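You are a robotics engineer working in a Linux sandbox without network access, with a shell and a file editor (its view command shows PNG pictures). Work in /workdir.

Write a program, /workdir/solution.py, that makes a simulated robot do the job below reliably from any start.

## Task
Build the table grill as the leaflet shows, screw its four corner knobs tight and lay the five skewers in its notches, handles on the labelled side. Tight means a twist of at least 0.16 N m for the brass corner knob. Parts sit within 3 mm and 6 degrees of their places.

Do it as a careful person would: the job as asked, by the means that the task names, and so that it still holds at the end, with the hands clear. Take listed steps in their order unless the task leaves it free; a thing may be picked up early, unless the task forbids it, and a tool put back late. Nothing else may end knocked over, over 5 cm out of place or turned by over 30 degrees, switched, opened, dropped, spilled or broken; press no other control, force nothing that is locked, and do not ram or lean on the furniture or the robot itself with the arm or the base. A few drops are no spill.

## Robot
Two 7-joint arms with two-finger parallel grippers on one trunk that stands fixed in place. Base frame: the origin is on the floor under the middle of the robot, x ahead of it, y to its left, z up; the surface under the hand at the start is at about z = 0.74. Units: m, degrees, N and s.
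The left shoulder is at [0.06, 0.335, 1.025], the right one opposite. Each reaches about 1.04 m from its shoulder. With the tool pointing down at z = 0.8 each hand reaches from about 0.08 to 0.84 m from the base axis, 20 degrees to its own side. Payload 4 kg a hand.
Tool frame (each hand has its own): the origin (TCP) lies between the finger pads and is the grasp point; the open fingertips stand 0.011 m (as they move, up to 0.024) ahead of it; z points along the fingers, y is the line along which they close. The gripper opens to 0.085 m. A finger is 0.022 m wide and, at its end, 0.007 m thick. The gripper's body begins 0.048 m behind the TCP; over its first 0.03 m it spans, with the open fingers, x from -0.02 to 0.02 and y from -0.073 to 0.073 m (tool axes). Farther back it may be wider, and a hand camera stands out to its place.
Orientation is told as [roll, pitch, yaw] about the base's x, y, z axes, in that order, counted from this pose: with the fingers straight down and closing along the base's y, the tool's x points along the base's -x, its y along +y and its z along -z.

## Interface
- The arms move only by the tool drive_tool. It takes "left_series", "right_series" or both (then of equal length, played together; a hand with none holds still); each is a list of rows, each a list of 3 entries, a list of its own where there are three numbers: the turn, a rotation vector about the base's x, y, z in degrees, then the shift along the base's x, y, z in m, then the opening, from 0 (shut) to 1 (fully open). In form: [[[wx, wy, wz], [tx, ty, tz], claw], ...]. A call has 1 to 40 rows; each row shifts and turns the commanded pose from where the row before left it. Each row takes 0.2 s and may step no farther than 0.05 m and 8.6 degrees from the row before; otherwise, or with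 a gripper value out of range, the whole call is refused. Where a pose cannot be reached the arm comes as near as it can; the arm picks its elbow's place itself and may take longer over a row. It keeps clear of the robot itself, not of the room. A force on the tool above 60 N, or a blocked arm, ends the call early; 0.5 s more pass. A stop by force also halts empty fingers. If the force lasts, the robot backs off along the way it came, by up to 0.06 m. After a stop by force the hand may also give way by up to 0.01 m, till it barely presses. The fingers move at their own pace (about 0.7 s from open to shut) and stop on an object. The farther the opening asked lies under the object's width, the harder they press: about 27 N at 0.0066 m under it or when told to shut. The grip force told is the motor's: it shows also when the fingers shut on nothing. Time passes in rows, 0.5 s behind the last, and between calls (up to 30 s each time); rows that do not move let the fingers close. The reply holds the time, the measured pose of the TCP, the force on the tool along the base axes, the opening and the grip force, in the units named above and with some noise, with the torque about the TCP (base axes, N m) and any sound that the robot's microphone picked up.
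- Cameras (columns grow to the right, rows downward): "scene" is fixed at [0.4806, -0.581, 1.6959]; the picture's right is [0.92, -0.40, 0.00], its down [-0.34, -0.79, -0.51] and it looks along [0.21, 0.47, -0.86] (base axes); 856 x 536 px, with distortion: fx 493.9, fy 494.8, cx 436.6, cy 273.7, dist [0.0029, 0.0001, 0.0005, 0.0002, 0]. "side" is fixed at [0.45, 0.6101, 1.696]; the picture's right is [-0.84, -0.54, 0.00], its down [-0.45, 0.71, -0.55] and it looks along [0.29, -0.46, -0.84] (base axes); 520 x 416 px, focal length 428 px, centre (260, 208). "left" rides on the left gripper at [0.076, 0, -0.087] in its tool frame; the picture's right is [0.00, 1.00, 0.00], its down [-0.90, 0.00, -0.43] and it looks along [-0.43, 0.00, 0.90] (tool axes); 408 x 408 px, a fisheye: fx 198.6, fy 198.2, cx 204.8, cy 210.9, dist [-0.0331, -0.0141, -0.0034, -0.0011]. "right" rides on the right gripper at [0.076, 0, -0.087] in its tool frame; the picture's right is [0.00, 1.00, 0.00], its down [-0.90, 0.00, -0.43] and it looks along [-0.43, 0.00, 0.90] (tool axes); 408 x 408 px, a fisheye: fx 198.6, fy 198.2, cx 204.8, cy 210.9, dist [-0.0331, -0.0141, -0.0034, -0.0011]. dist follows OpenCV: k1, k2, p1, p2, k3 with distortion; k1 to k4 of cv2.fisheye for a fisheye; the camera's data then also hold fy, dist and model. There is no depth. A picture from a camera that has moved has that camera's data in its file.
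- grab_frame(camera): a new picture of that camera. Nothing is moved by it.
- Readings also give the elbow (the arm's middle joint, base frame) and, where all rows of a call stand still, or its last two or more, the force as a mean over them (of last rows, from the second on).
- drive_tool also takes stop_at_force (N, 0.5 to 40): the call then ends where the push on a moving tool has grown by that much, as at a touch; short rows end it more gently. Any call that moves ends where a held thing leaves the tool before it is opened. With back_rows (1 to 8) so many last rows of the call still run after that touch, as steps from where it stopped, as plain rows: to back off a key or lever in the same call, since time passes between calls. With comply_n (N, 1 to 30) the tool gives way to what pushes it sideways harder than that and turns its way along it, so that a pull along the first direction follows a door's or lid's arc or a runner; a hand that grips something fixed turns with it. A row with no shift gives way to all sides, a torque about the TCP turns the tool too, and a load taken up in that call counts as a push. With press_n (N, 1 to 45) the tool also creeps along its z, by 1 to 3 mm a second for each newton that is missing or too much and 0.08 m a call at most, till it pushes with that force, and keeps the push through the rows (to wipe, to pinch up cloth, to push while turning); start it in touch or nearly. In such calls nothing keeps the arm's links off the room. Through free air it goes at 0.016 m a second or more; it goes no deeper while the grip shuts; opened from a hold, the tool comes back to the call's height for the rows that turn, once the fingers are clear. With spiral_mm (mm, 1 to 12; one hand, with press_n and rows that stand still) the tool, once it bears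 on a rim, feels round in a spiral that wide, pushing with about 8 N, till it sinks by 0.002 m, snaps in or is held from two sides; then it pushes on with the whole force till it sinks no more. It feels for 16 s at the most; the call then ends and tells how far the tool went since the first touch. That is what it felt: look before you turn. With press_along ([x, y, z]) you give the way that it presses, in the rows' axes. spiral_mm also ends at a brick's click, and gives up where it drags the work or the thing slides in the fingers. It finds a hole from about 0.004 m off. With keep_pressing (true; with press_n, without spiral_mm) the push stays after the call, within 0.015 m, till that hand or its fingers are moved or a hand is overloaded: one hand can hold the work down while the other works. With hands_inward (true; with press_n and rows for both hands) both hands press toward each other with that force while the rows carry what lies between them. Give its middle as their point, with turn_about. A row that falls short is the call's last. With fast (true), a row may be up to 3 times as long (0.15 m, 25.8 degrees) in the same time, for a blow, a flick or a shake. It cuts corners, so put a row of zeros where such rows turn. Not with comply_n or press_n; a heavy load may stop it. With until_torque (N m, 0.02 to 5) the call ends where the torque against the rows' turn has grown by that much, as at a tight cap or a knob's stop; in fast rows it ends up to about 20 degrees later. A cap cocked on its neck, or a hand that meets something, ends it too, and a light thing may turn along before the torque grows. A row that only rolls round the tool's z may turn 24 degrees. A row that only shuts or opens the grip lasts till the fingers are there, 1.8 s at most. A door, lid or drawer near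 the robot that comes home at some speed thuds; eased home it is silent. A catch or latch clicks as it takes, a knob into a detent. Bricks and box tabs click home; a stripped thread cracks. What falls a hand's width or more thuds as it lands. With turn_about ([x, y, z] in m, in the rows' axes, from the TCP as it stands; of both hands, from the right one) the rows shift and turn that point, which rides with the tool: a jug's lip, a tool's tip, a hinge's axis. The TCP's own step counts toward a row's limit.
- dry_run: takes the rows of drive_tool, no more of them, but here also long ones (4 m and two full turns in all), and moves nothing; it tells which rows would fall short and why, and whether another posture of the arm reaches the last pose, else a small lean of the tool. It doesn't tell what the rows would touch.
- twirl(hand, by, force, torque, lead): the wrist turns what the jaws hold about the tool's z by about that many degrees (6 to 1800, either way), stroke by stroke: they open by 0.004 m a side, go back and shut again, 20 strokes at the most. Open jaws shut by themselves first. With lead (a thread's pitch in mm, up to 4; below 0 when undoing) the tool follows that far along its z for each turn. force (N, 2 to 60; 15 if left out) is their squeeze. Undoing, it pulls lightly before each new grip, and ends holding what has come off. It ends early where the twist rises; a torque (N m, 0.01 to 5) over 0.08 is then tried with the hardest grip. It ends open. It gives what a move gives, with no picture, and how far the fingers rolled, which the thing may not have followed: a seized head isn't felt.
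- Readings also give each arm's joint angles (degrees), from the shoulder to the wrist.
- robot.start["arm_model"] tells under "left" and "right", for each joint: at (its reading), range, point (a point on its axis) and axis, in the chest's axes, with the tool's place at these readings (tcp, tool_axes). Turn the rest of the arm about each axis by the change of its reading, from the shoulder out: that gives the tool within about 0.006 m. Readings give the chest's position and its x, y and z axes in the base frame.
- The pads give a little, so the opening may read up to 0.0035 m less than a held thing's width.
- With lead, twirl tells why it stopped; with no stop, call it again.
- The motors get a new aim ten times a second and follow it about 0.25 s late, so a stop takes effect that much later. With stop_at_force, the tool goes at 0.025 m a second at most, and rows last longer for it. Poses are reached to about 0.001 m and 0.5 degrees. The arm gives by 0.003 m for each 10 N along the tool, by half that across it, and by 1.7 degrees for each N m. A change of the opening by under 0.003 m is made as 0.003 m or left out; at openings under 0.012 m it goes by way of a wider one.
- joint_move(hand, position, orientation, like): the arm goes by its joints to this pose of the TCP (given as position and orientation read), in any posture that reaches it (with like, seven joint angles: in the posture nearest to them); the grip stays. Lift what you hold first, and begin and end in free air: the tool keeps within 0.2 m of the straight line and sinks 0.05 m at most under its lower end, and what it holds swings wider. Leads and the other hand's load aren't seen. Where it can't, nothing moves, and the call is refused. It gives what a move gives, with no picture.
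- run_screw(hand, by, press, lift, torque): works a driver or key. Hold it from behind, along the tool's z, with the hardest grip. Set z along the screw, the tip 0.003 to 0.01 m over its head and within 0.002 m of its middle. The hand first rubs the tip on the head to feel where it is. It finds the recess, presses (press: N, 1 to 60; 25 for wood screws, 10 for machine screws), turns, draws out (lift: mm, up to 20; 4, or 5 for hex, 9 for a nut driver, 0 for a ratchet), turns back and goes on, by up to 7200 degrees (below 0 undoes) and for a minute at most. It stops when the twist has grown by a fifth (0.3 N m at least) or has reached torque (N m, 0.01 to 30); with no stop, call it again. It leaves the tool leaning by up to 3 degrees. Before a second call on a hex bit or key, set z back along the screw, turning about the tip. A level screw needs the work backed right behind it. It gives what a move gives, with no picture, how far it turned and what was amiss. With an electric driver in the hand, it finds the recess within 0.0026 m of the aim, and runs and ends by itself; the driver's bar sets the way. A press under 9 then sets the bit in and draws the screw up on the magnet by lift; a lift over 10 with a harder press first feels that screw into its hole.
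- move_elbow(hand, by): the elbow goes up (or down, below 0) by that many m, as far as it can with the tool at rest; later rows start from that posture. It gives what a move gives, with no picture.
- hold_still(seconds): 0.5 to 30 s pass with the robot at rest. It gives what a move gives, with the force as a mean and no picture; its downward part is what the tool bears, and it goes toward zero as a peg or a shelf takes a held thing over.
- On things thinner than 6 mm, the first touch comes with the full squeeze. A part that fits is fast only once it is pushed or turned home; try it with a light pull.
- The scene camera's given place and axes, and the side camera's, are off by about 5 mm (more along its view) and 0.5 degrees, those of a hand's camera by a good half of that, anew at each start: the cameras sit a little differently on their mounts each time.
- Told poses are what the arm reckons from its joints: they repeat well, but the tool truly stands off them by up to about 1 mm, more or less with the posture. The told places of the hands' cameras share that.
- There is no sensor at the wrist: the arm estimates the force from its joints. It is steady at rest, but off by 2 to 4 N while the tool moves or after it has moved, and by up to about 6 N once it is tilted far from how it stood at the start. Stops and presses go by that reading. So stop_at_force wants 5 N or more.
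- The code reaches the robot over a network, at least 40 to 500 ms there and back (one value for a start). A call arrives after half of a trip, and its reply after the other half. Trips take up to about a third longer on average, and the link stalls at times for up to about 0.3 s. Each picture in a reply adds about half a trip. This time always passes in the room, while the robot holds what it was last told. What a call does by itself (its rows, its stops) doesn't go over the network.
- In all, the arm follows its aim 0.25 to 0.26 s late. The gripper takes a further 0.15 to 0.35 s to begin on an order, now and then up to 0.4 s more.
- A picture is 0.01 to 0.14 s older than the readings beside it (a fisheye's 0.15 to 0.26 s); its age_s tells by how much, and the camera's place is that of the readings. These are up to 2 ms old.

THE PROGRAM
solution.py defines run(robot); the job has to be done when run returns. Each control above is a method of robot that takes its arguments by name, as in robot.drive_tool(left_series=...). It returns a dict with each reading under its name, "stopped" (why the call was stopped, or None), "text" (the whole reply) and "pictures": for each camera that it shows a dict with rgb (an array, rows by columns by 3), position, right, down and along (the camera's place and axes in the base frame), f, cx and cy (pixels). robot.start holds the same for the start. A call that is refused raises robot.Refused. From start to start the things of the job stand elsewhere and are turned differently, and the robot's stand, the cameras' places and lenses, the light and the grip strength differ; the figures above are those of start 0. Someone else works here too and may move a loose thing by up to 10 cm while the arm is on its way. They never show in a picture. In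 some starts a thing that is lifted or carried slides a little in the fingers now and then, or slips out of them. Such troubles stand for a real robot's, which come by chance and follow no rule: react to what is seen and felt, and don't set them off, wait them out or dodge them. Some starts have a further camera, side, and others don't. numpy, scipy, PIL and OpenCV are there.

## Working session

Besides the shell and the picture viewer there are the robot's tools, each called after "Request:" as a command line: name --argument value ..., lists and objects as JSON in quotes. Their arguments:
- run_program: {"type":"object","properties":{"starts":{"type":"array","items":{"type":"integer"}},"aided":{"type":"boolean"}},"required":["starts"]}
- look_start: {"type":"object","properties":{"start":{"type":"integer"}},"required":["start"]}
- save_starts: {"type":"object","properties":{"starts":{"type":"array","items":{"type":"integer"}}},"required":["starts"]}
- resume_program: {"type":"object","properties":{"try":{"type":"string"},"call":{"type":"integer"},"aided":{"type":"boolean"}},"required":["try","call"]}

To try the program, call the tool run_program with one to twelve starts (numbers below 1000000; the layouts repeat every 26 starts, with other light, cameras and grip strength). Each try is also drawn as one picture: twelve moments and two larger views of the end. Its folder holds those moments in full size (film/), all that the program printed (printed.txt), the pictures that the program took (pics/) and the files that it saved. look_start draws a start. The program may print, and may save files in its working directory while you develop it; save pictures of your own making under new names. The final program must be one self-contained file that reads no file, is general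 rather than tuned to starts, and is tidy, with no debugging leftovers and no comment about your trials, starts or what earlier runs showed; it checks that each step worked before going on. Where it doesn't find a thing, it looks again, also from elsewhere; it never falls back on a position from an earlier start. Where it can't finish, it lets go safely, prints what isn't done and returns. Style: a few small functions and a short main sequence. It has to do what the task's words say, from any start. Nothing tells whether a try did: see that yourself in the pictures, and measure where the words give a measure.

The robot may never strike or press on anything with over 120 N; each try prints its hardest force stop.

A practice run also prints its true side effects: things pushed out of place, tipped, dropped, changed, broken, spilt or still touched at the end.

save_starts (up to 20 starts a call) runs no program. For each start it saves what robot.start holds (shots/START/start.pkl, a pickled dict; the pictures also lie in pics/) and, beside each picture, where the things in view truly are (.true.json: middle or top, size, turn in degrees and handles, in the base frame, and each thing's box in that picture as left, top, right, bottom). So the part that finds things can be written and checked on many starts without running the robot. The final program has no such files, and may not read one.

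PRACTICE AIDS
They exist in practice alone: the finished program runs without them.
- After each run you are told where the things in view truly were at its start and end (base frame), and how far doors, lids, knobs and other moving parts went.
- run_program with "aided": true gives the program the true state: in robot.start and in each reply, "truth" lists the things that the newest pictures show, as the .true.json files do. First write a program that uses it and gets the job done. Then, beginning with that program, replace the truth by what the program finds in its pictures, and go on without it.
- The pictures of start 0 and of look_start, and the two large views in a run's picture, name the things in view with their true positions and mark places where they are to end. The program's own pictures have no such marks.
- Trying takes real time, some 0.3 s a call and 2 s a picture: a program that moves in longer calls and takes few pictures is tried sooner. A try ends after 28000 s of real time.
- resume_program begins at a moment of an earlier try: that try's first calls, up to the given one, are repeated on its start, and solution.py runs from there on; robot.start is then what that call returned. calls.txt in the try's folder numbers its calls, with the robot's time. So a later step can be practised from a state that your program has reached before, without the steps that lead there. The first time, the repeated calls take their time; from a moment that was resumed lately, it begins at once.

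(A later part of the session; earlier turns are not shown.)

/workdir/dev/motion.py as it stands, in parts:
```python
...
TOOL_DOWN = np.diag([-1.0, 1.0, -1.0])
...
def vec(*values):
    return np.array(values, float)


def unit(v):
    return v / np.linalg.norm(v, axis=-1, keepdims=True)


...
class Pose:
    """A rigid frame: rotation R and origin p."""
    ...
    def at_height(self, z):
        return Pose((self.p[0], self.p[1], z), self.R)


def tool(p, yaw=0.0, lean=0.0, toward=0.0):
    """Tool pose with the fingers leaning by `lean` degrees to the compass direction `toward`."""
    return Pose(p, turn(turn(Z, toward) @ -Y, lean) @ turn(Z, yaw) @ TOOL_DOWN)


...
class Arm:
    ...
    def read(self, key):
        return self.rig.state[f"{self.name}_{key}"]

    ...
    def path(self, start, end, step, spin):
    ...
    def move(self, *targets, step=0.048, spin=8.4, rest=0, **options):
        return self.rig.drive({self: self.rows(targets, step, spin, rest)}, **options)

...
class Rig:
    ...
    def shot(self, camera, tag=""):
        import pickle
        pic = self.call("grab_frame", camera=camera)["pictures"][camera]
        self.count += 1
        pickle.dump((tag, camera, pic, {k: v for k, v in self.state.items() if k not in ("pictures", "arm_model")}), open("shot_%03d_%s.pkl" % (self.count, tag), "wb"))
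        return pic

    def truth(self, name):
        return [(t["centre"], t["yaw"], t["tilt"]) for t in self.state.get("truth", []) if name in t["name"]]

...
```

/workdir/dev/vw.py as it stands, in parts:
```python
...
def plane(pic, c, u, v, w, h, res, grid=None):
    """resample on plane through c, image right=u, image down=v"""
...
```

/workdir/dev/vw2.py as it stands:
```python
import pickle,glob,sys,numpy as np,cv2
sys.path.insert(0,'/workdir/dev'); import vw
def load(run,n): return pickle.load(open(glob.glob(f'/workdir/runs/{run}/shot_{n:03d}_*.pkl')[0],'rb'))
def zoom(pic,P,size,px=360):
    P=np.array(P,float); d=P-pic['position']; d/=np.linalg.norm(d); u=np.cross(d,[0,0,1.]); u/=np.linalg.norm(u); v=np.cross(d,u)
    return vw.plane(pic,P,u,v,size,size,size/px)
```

View /workdir/tmp/v.png

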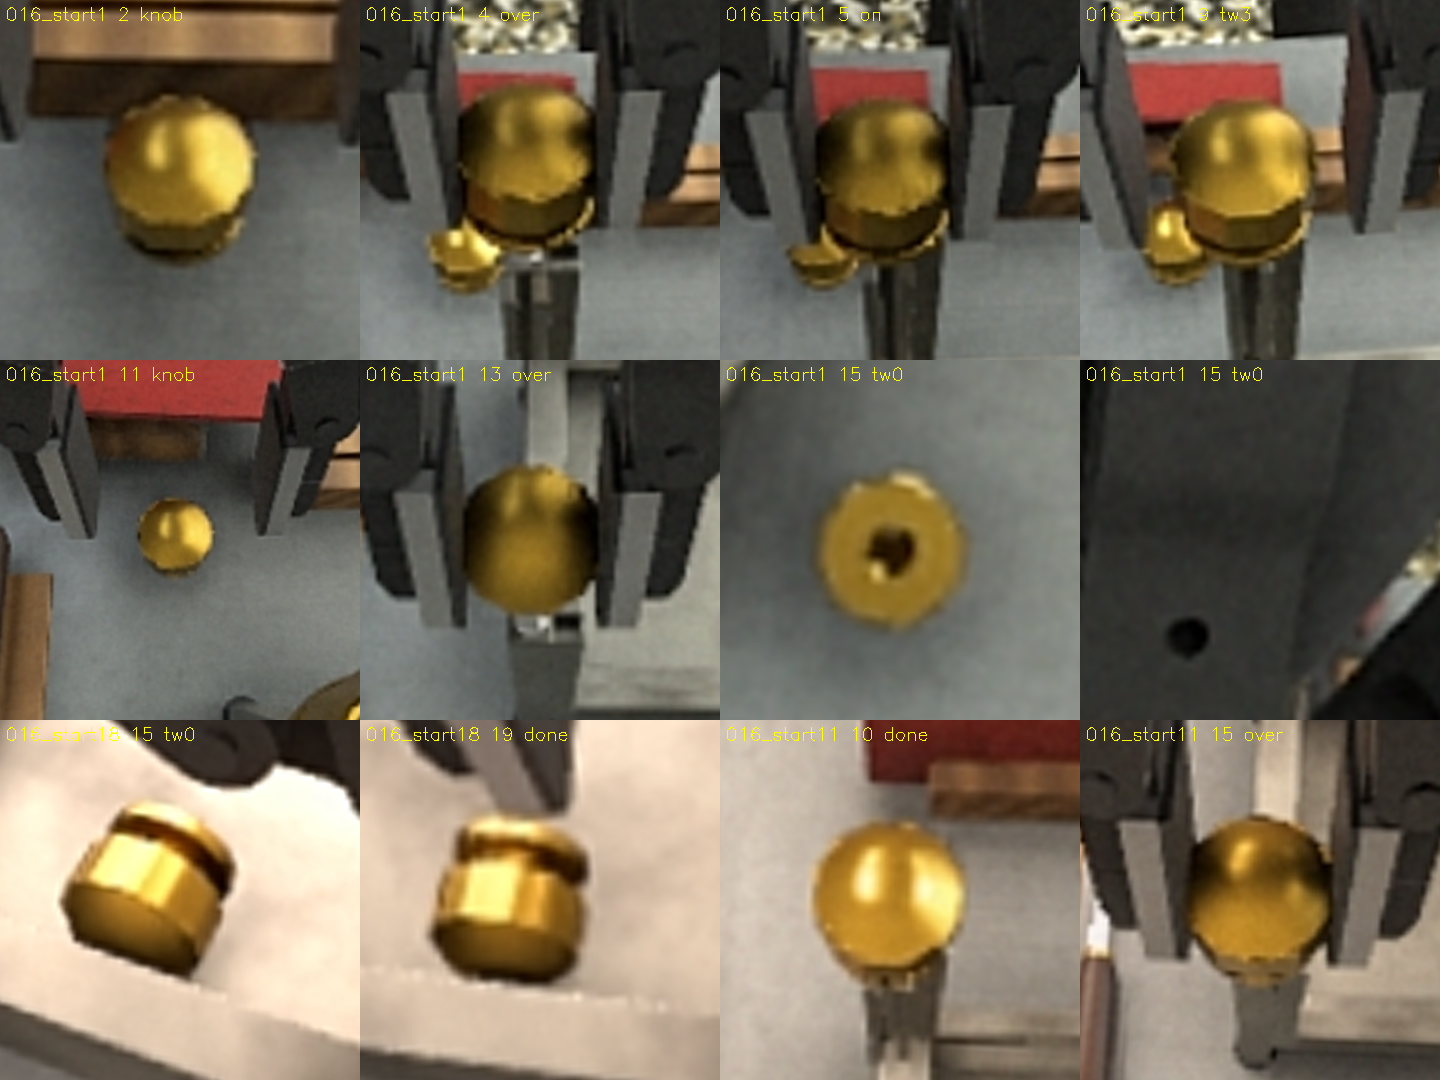

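```bash
cd /workdir
cat > tmp/j.py <<'EOF'
import pickle,glob
exec(open('dev/motion.py').read())
s=pickle.load(open('shots/0/start.pkl','rb'))
for k,v in s['arm_model']['left'].items(): print(k,v)
rows=[]
for f in sorted(glob.glob('runs/*/shot_*.pkl')):
    st=pickle.load(open(f,'rb'))[3]
    for n,sd in(('left',1),('right',-1)):
        if n+'_joint angles' not in st: continue
        R=Rotation.from_euler('xyz',st[n+'_orientation'],degrees=True).as_matrix()@TOOL_DOWN; p=np.array(st[n+'_position']); S=vec(.06,.335*sd,1.025)
        w=p-0.3094*R[:,2]-S; d=np.linalg.norm(w); u=w/d; up=unit(Z-u*u[2]); out=np.cross(up,u)*sd
        e=np.array(st[n+'_elbow'])-S; sw=np.degrees(np.arctan2(e@out,e@up))
        f_=unit(w-e); j6=np.degrees(np.arccos(f_@R[:,2])); h=unit(np.cross(f_,R[:,2])); j7=np.degrees(np.arctan2(h@R[:,0],h@R[:,1]))
        rows.append((sd,*(w*100).round(),*R[:,2].round(1),round(sw),round(j6),round(j7),*np.round(st[n+'_joint angles'])))
rows=sorted(set(rows)); print(len(rows))
for r in rows[::3]: print(' '.join('%6g'%x for x in r))
EOF
python3 tmp/j.py
python3 - <<'EOF'
import sys; sys.path.insert(0,'/workdir/dev')
from vw2 import *
tag,c,pic,st=load('013_start7',3)
a=vw.plane(pic,(0.72,0.196,0.778),(-1,0,0),(0,0,-1),0.27,0.09,0.0002,0.01)
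tag,c,pic,st=load('014_start7',1)
b=vw.plane(pic,(0.75,-0.293,0.76),(1,0,0),(0,-1,0),0.27,0.09,0.0002,0.01)
tag,c,pic,st=load('013_start7',4)
d=cv2.resize(np.ascontiguousarray(pic['rgb'][:,:,::-1]),None,fx=1.5,fy=1.5,interpolation=cv2.INTER_CUBIC)
cv2.imwrite('/workdir/tmp/v.png',np.vstack([a,b,cv2.copyMakeBorder(d,0,0,0,a.shape[1]-d.shape[1],0)]))
EOF
```

```text
at [-1.67, 22.45, -43.95, 82.24, 15.52, 81.5, 137.72]
range [[-175.0, 175.0], [-126.0, 126.0], [-175.0, 175.0], [2.0, 145.0], [-175.0, 175.0], [-117.0, 117.0], [-175.0, 175.0]]
point [[0.06, 0.33, -0.1284], [0.0598, 0.3354, 0.0], [0.14, 0.3441, 0.1944], [0.2163, 0.3417, 0.3906], [0.3646, 0.1981, 0.3615], [0.4419, 0.1273, 0.3458], [0.4418, 0.1271, 0.1784]]
axis [[0.0, 0.0, -1.0], [-0.0291, 0.9996, 0.0], [0.3817, 0.0111, 0.9242], [0.6202, 0.7383, -0.2651], [0.7306, -0.6667, -0.1476], [0.674, 0.7387, -0.0004], [-0.0001, -0.0005, -1.0]]
slides [False, False, False, False, False, False, False]
tcp [0.4418, 0.127, 0.0363]
tool_axes [[-1.0, 0.0018, 0.0001], [0.0018, 1.0, -0.0005], [-0.0001, -0.0005, -1.0]]
202
    -1     13     31      3    0.9     -0   -0.5   -140     79     -9    102    119    134    129   -103     80   -171
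    -1     28      7     -4    0.8     -0   -0.6     65     84    118    -30     78    -64    134    148     83     62
    -1     39    -11     33      0      0     -1     28     81      6    -59     25    -62     88     22     80    175
    -1     39     -7     34      0      0     -1      4     76    144    -20     13    -13     91      3     76     38
    -1     39     -2     33      0      0     -1     14     77    129    -35     16    -41     91     10     77     52
    -1     43    -12      7    0.3     -0     -1      4     21    164    -19     39     -4    105     -3     22     19
    -1     44     17     17    0.3     -0     -1     -1     39   -153     22     31      3     96      6     39    -24
    -1     46     -1      5      0      0     -1     68     74     57    -41     72    -76    102     75     73    124
    -1     49     24     28     -0     -0     -1     67     98     62     -6     56    -83     67     56     97    119
    -1     52     31      8     -0      0     -1      1     58   -149     31     54      0     69     -0     58    -30
    -1     53     20     18      0      0     -1      4     65   -156     18     42     -4     72      3     65    -22
    -1     54     -8      5     -0     -0     -1     70     79     38    -42     75    -76     83     73     78    143
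    -1     55     27     16     -0      0     -1    -12     69   -161     34     49     17     64    -14     69    -17
    -1     56     18     22      0      0     -1      2     72   -160     17     42     -1     65     -1     72    -18
    -1     57    -18      7    0.3      0     -1      4     42    162    -20     54     -4     70     -3     42     20
    -1     58     18     17      0      0     -1      2     67   -161     16     48     -2     64     -0     67    -18
    -1     58     18     17      0      0     -1      2     68   -161     17     48     -1     63     -0     68    -18
    -1     58     19     10     -0      0     -1     19     64   -178      8     55    -22     67     19     63     -1
    -1     58     19     17     -0     -0     -1      2     70   -160     17     49     -1     62      2     70    -19
    -1     58     19     17     -0     -0     -1      4     70   -159     16     49     -4     62      3     70    -20
    -1     58     19     18      0      0     -1      4     71   -159     16     48     -4     61      3     71    -20
    -1     58     20     17      0     -0     -1      2     69   -159     18     49     -1     62      1     69    -19
    -1     59     21     13      0      0     -1    -66     86    -15     45     68     74     61    -66     87   -164
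    -1     61      5     12   -0.2   -0.2     -1     28     83    112    -11     55    -32     65     34     82     69
    -1     62    -13      8     -0      0     -1     73     87     21    -35     77    -77     58     72     86    159
    -1     62     19     16    0.3     -0     -1      3     61   -179     16     55     -2     49      7     61      1
    -1     62     29     16      0     -0     -1      2     83    115     25     62      1     35     -0     83     66
    -1     63     19     16    0.3     -0     -1     -1     61   -161     17     56      3     49      2     61    -17
    -1     63     19     19      0     -0     -1     29     84    119      7     59    -32     42     27     84     62
    -1     63     27     10      0     -0     -1     98    101     21      7     86   -100     39     95    100    159
    -1     64      3     11    0.3    0.1   -0.9    -64     71    -50     27     69     71     59    -78     72   -130
    -1     64     17     20      0     -0     -1     96    108    128     -1     77   -100     38     90    106     52
    -1     65     23     20      0     -0     -1     94    107    127      8     76    -97     28     89    106     53
    -1     65     28     12     -0     -0     -1    100    102     13     13     83   -100     25     96    100    167
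    -1     66     22     -4    0.9     -0   -0.3      7     20    109     16     78     -5     38    108     19     70
    -1     66     31     11      0      0     -1    109     97     20     26     83   -113      1    113     96    160
    -1     67     30      9    0.9    0.3   -0.4     71     31     14     23     83    -46      2     57     30    168
     1     21     22     -1    0.8      0   -0.5     46     30    148    -85     60    -54    132      9    -30    146
     1     23     22     14    0.8      0   -0.5     41      7    161    -92     40    -70    122    -15     -7    150
     1     39      1     33     -0     -0     -1      2     76   -120     -8     12     -6     92      1     76     62
     1     39      2     33     -0     -0     -1     13     77   -129    -34     16    -40     91     10     77     53
     1     39     12     33     -0      0     -1     28     81     -6    -59     25    -62     88     22     81    175
     1     39     12     34     -0      0     -1     28     81     -6    -59     25    -62     88     22     81    176
     1     45    -58      5      0    0.7   -0.7    -28    118   -131     55     81     34     14     -0    118     51
     1     49    -38     16      0      0     -1     19     72   -139     28     53    -22     59     18     72     42
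     1     49     14     11     -0      0     -1      1     48    -86    -16     41      0     91     -0     48     95
     1     50    -38     17     -0      0     -1     17     74    -47     29     53    -20     56     16     74    135
     1     50    -22     17     -0     -0     -1     15     63    -35     12     42    -20     78     15     62    146
     1     50      9     13      0     -0     -1     -9     52    -72     -1     39     15     90    -12     53    110
     1     50     19      9    0.2   -0.3   -0.9      9     47    -88    -28     46    -11     86    -16     48     94
     1     51      8      8      0      0     -1     -8     45    -72     -2     44     13     92    -13     45    110
     1     52    -29     18      0      0     -1      1     69    -29     28     45      0     66     -0     69    152
     1     53    -36      9    0.3     -0   -0.9    -15     48    149     42     58     19     58     -7     48    -30
     1     55    -41      7    0.4     -0   -0.9    -12     53    141     41     67     16     41      0     53    -37
     1     55    -23     15      0      0     -1     10     66   -111     16     48    -12     67     10     66     70
     1     55    -10     11    0.3     -0   -0.9     30     46    136    -10     51    -38     80     49     45    -43
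     1     56     45      7      0   -0.9   -0.4     71    118   -168    -44     83    -69     14      6    118     13
     1     57     -5     18     -0     -0     -1    111    117     -4    -21     86   -116     69     95    116    176
     1     57     46     -4      0   -0.9   -0.4     87    115   -162    -43     94    -84     12     26    115     20
     1     58    -29     12    0.3     -0   -0.9    -19     53    161     35     58     24     54    -15     53    -18
     1     61    -36     21    0.6     -0   -0.8     96     76    -31     30     74    -75      1     92     75    149
     1     61     20     -1     -0   -0.6   -0.8     19     70    116    -27     68    -19     57    -22     70    -62
     1     64    -30     21      0     -0     -1     62    106    -26     24     73    -20      1     20    106    155
     1     64    -17     17     -0      0     -1     21     81    -24      8     59    -22     43     19     81    158
     1     65    -23     26     -0     -0     -1     12    109    159     20     68     13      3    -14    110    -19
     1     69    -20     17      0     -0     -1     58    101    -17     15     77    -20      1     19    101    164
     1     69    -17     17      0      0     -1     49    102    -15     13     76    -20      2     20    102    166
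     1     70      6      9    0.3    0.2   -0.9    -20     63    147      0     69     23     32    -12     63    -32
```

View /workdir/tmp/v.png

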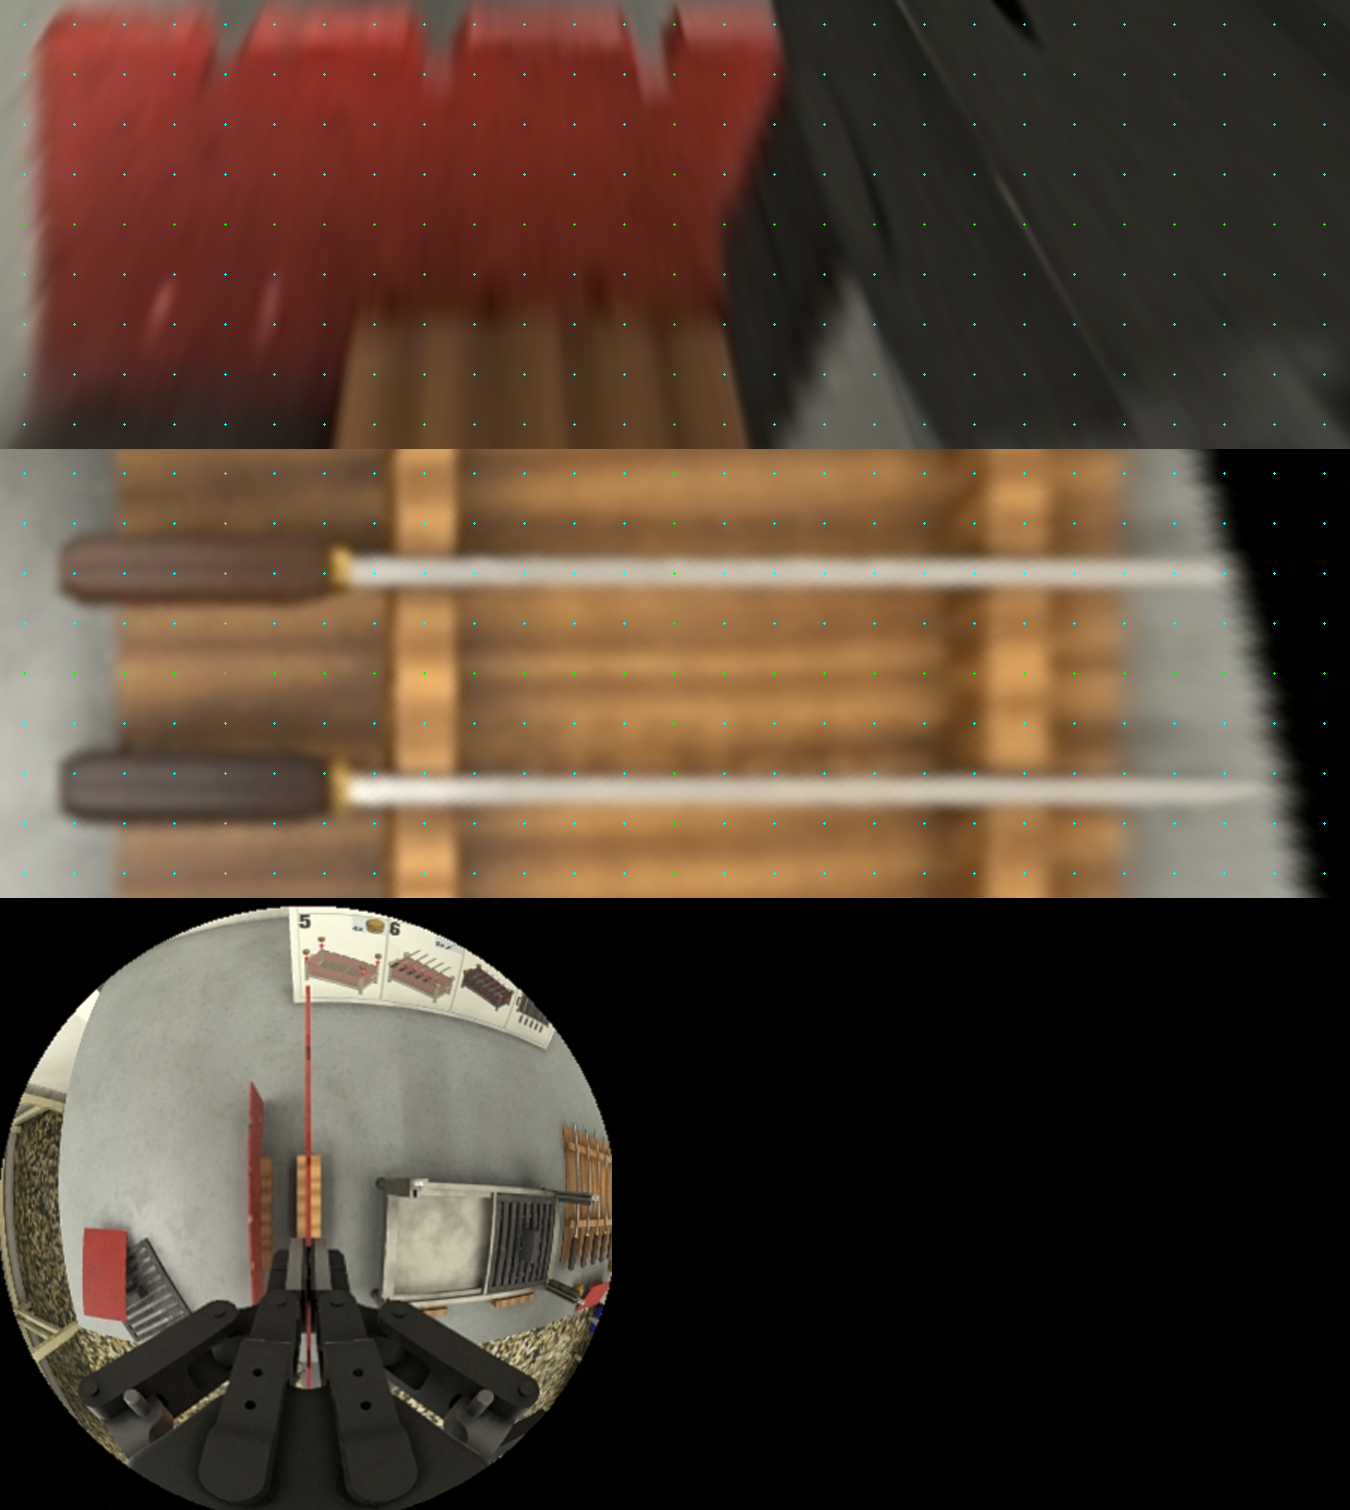

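View /workdir/tmp/leaf.png

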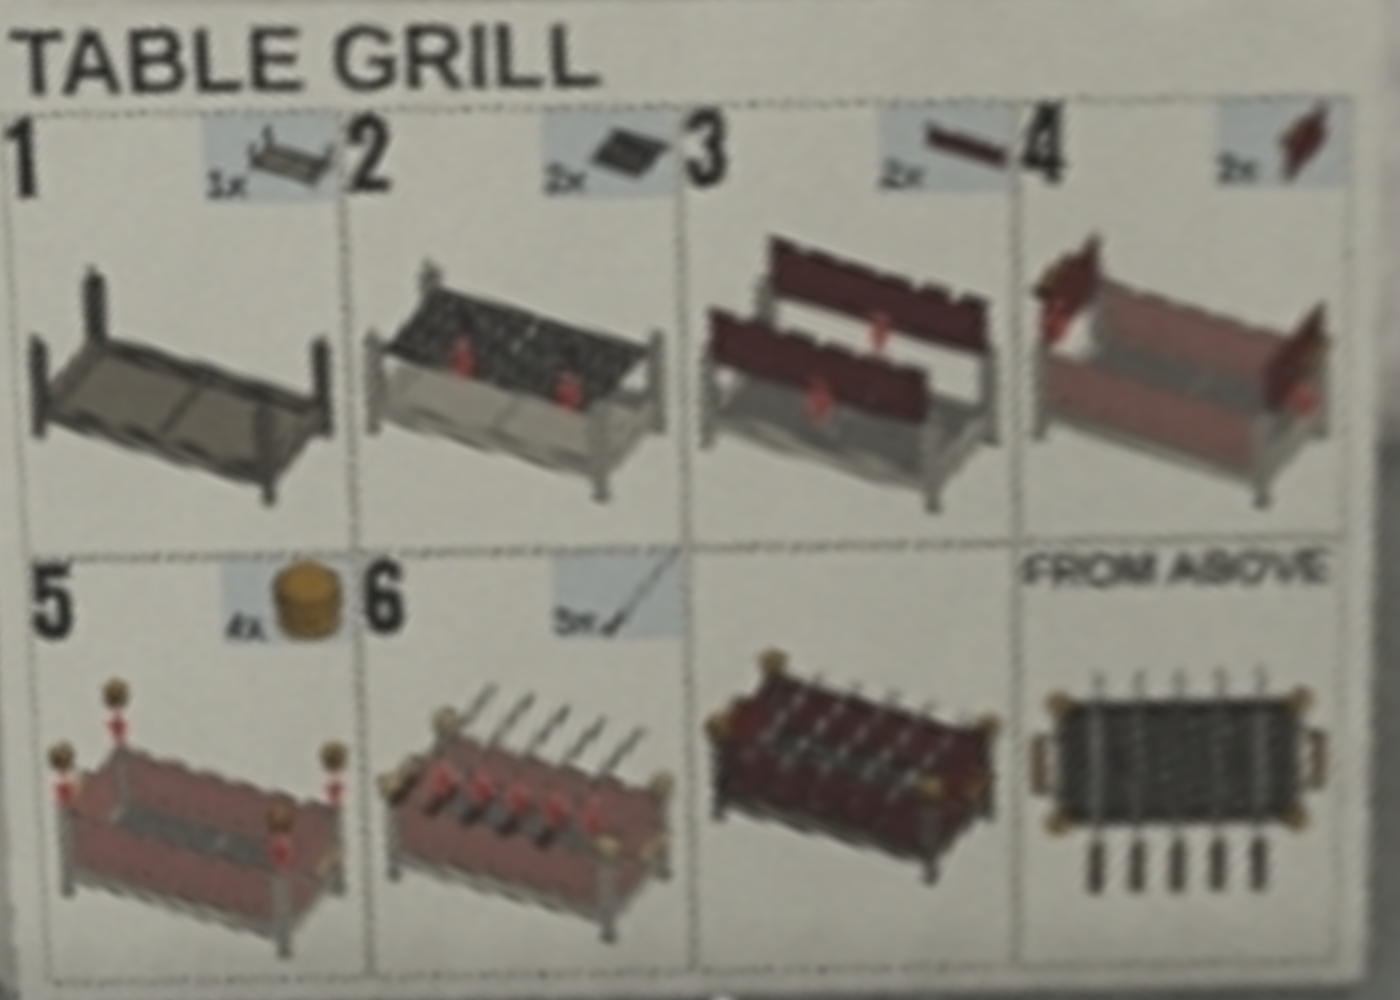

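```bash
cd /workdir; cat > dev/e11.py <<'EOF'
import time
MOUNT=Pose((0.0763,0,-0.0866),np.array([[0,1,0],[-0.9028,0,-0.43],[-0.43,0,0.9028]]).T)
def cam_at(p,facing,lean=25,toward=None):
    t=tool((0,0,0),facing+180,lean,facing if toward is None else toward); return t+(vec(*p)-(t@MOUNT).p)
def aim_at(target,d,facing,lean,toward):
    t=tool((0,0,0),facing+180,lean,toward); return t+(target-(t@MOUNT)@(d*unit(vec(0,-0.14,1))))
def run(robot):
    g=Rig(robot); L,R=g.left,g.right; t0=time.time()
    P=Pose(g.truth('pan')[0][0]).at_height(0.74)
    L.claw=R.claw=0
    L.move(tool((0.42,0.42,1.05),180)); R.move(tool((0.42,-0.42,1.05),180)); g.shot('scene','all')
    for a in (L,R):
        s=a.side
        for x,y,f in ((0.56,0.52,30),(0.80,0.46,10),(0.78,0.2,-15),(0.54,0.16,-30)):
            a.move(cam_at((x,s*y,1.06),s*f),rest=2); g.shot(a.name,'survey')
        n=0
        for f,lean,to in ((-120,35,-40),(-70,40,-20),(-20,50,-20),(30,35,-10),(80,40,-20)):
            t=aim_at(P@vec(0,0,0.05),0.25,s*f,lean,s*to)
            w=t.p-0.3094*t.R[:,2]-a.shoulder; d=np.linalg.norm(w)
            if d>0.72: t=t-w*[1,1,0]*(d-0.72)/d*1.1
            t=t.at_height(max(t.p[2],0.915))
            a.move(t,rest=2); g.shot(a.name,'cal')
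        a.move(tool((0.42,0.42*s,1.05),180))
    print('real',time.time()-t0)
EOF
cat dev/motion.py dev/hand.py dev/x.py dev/e11.py > solution.py
```

```text
(no output)
```

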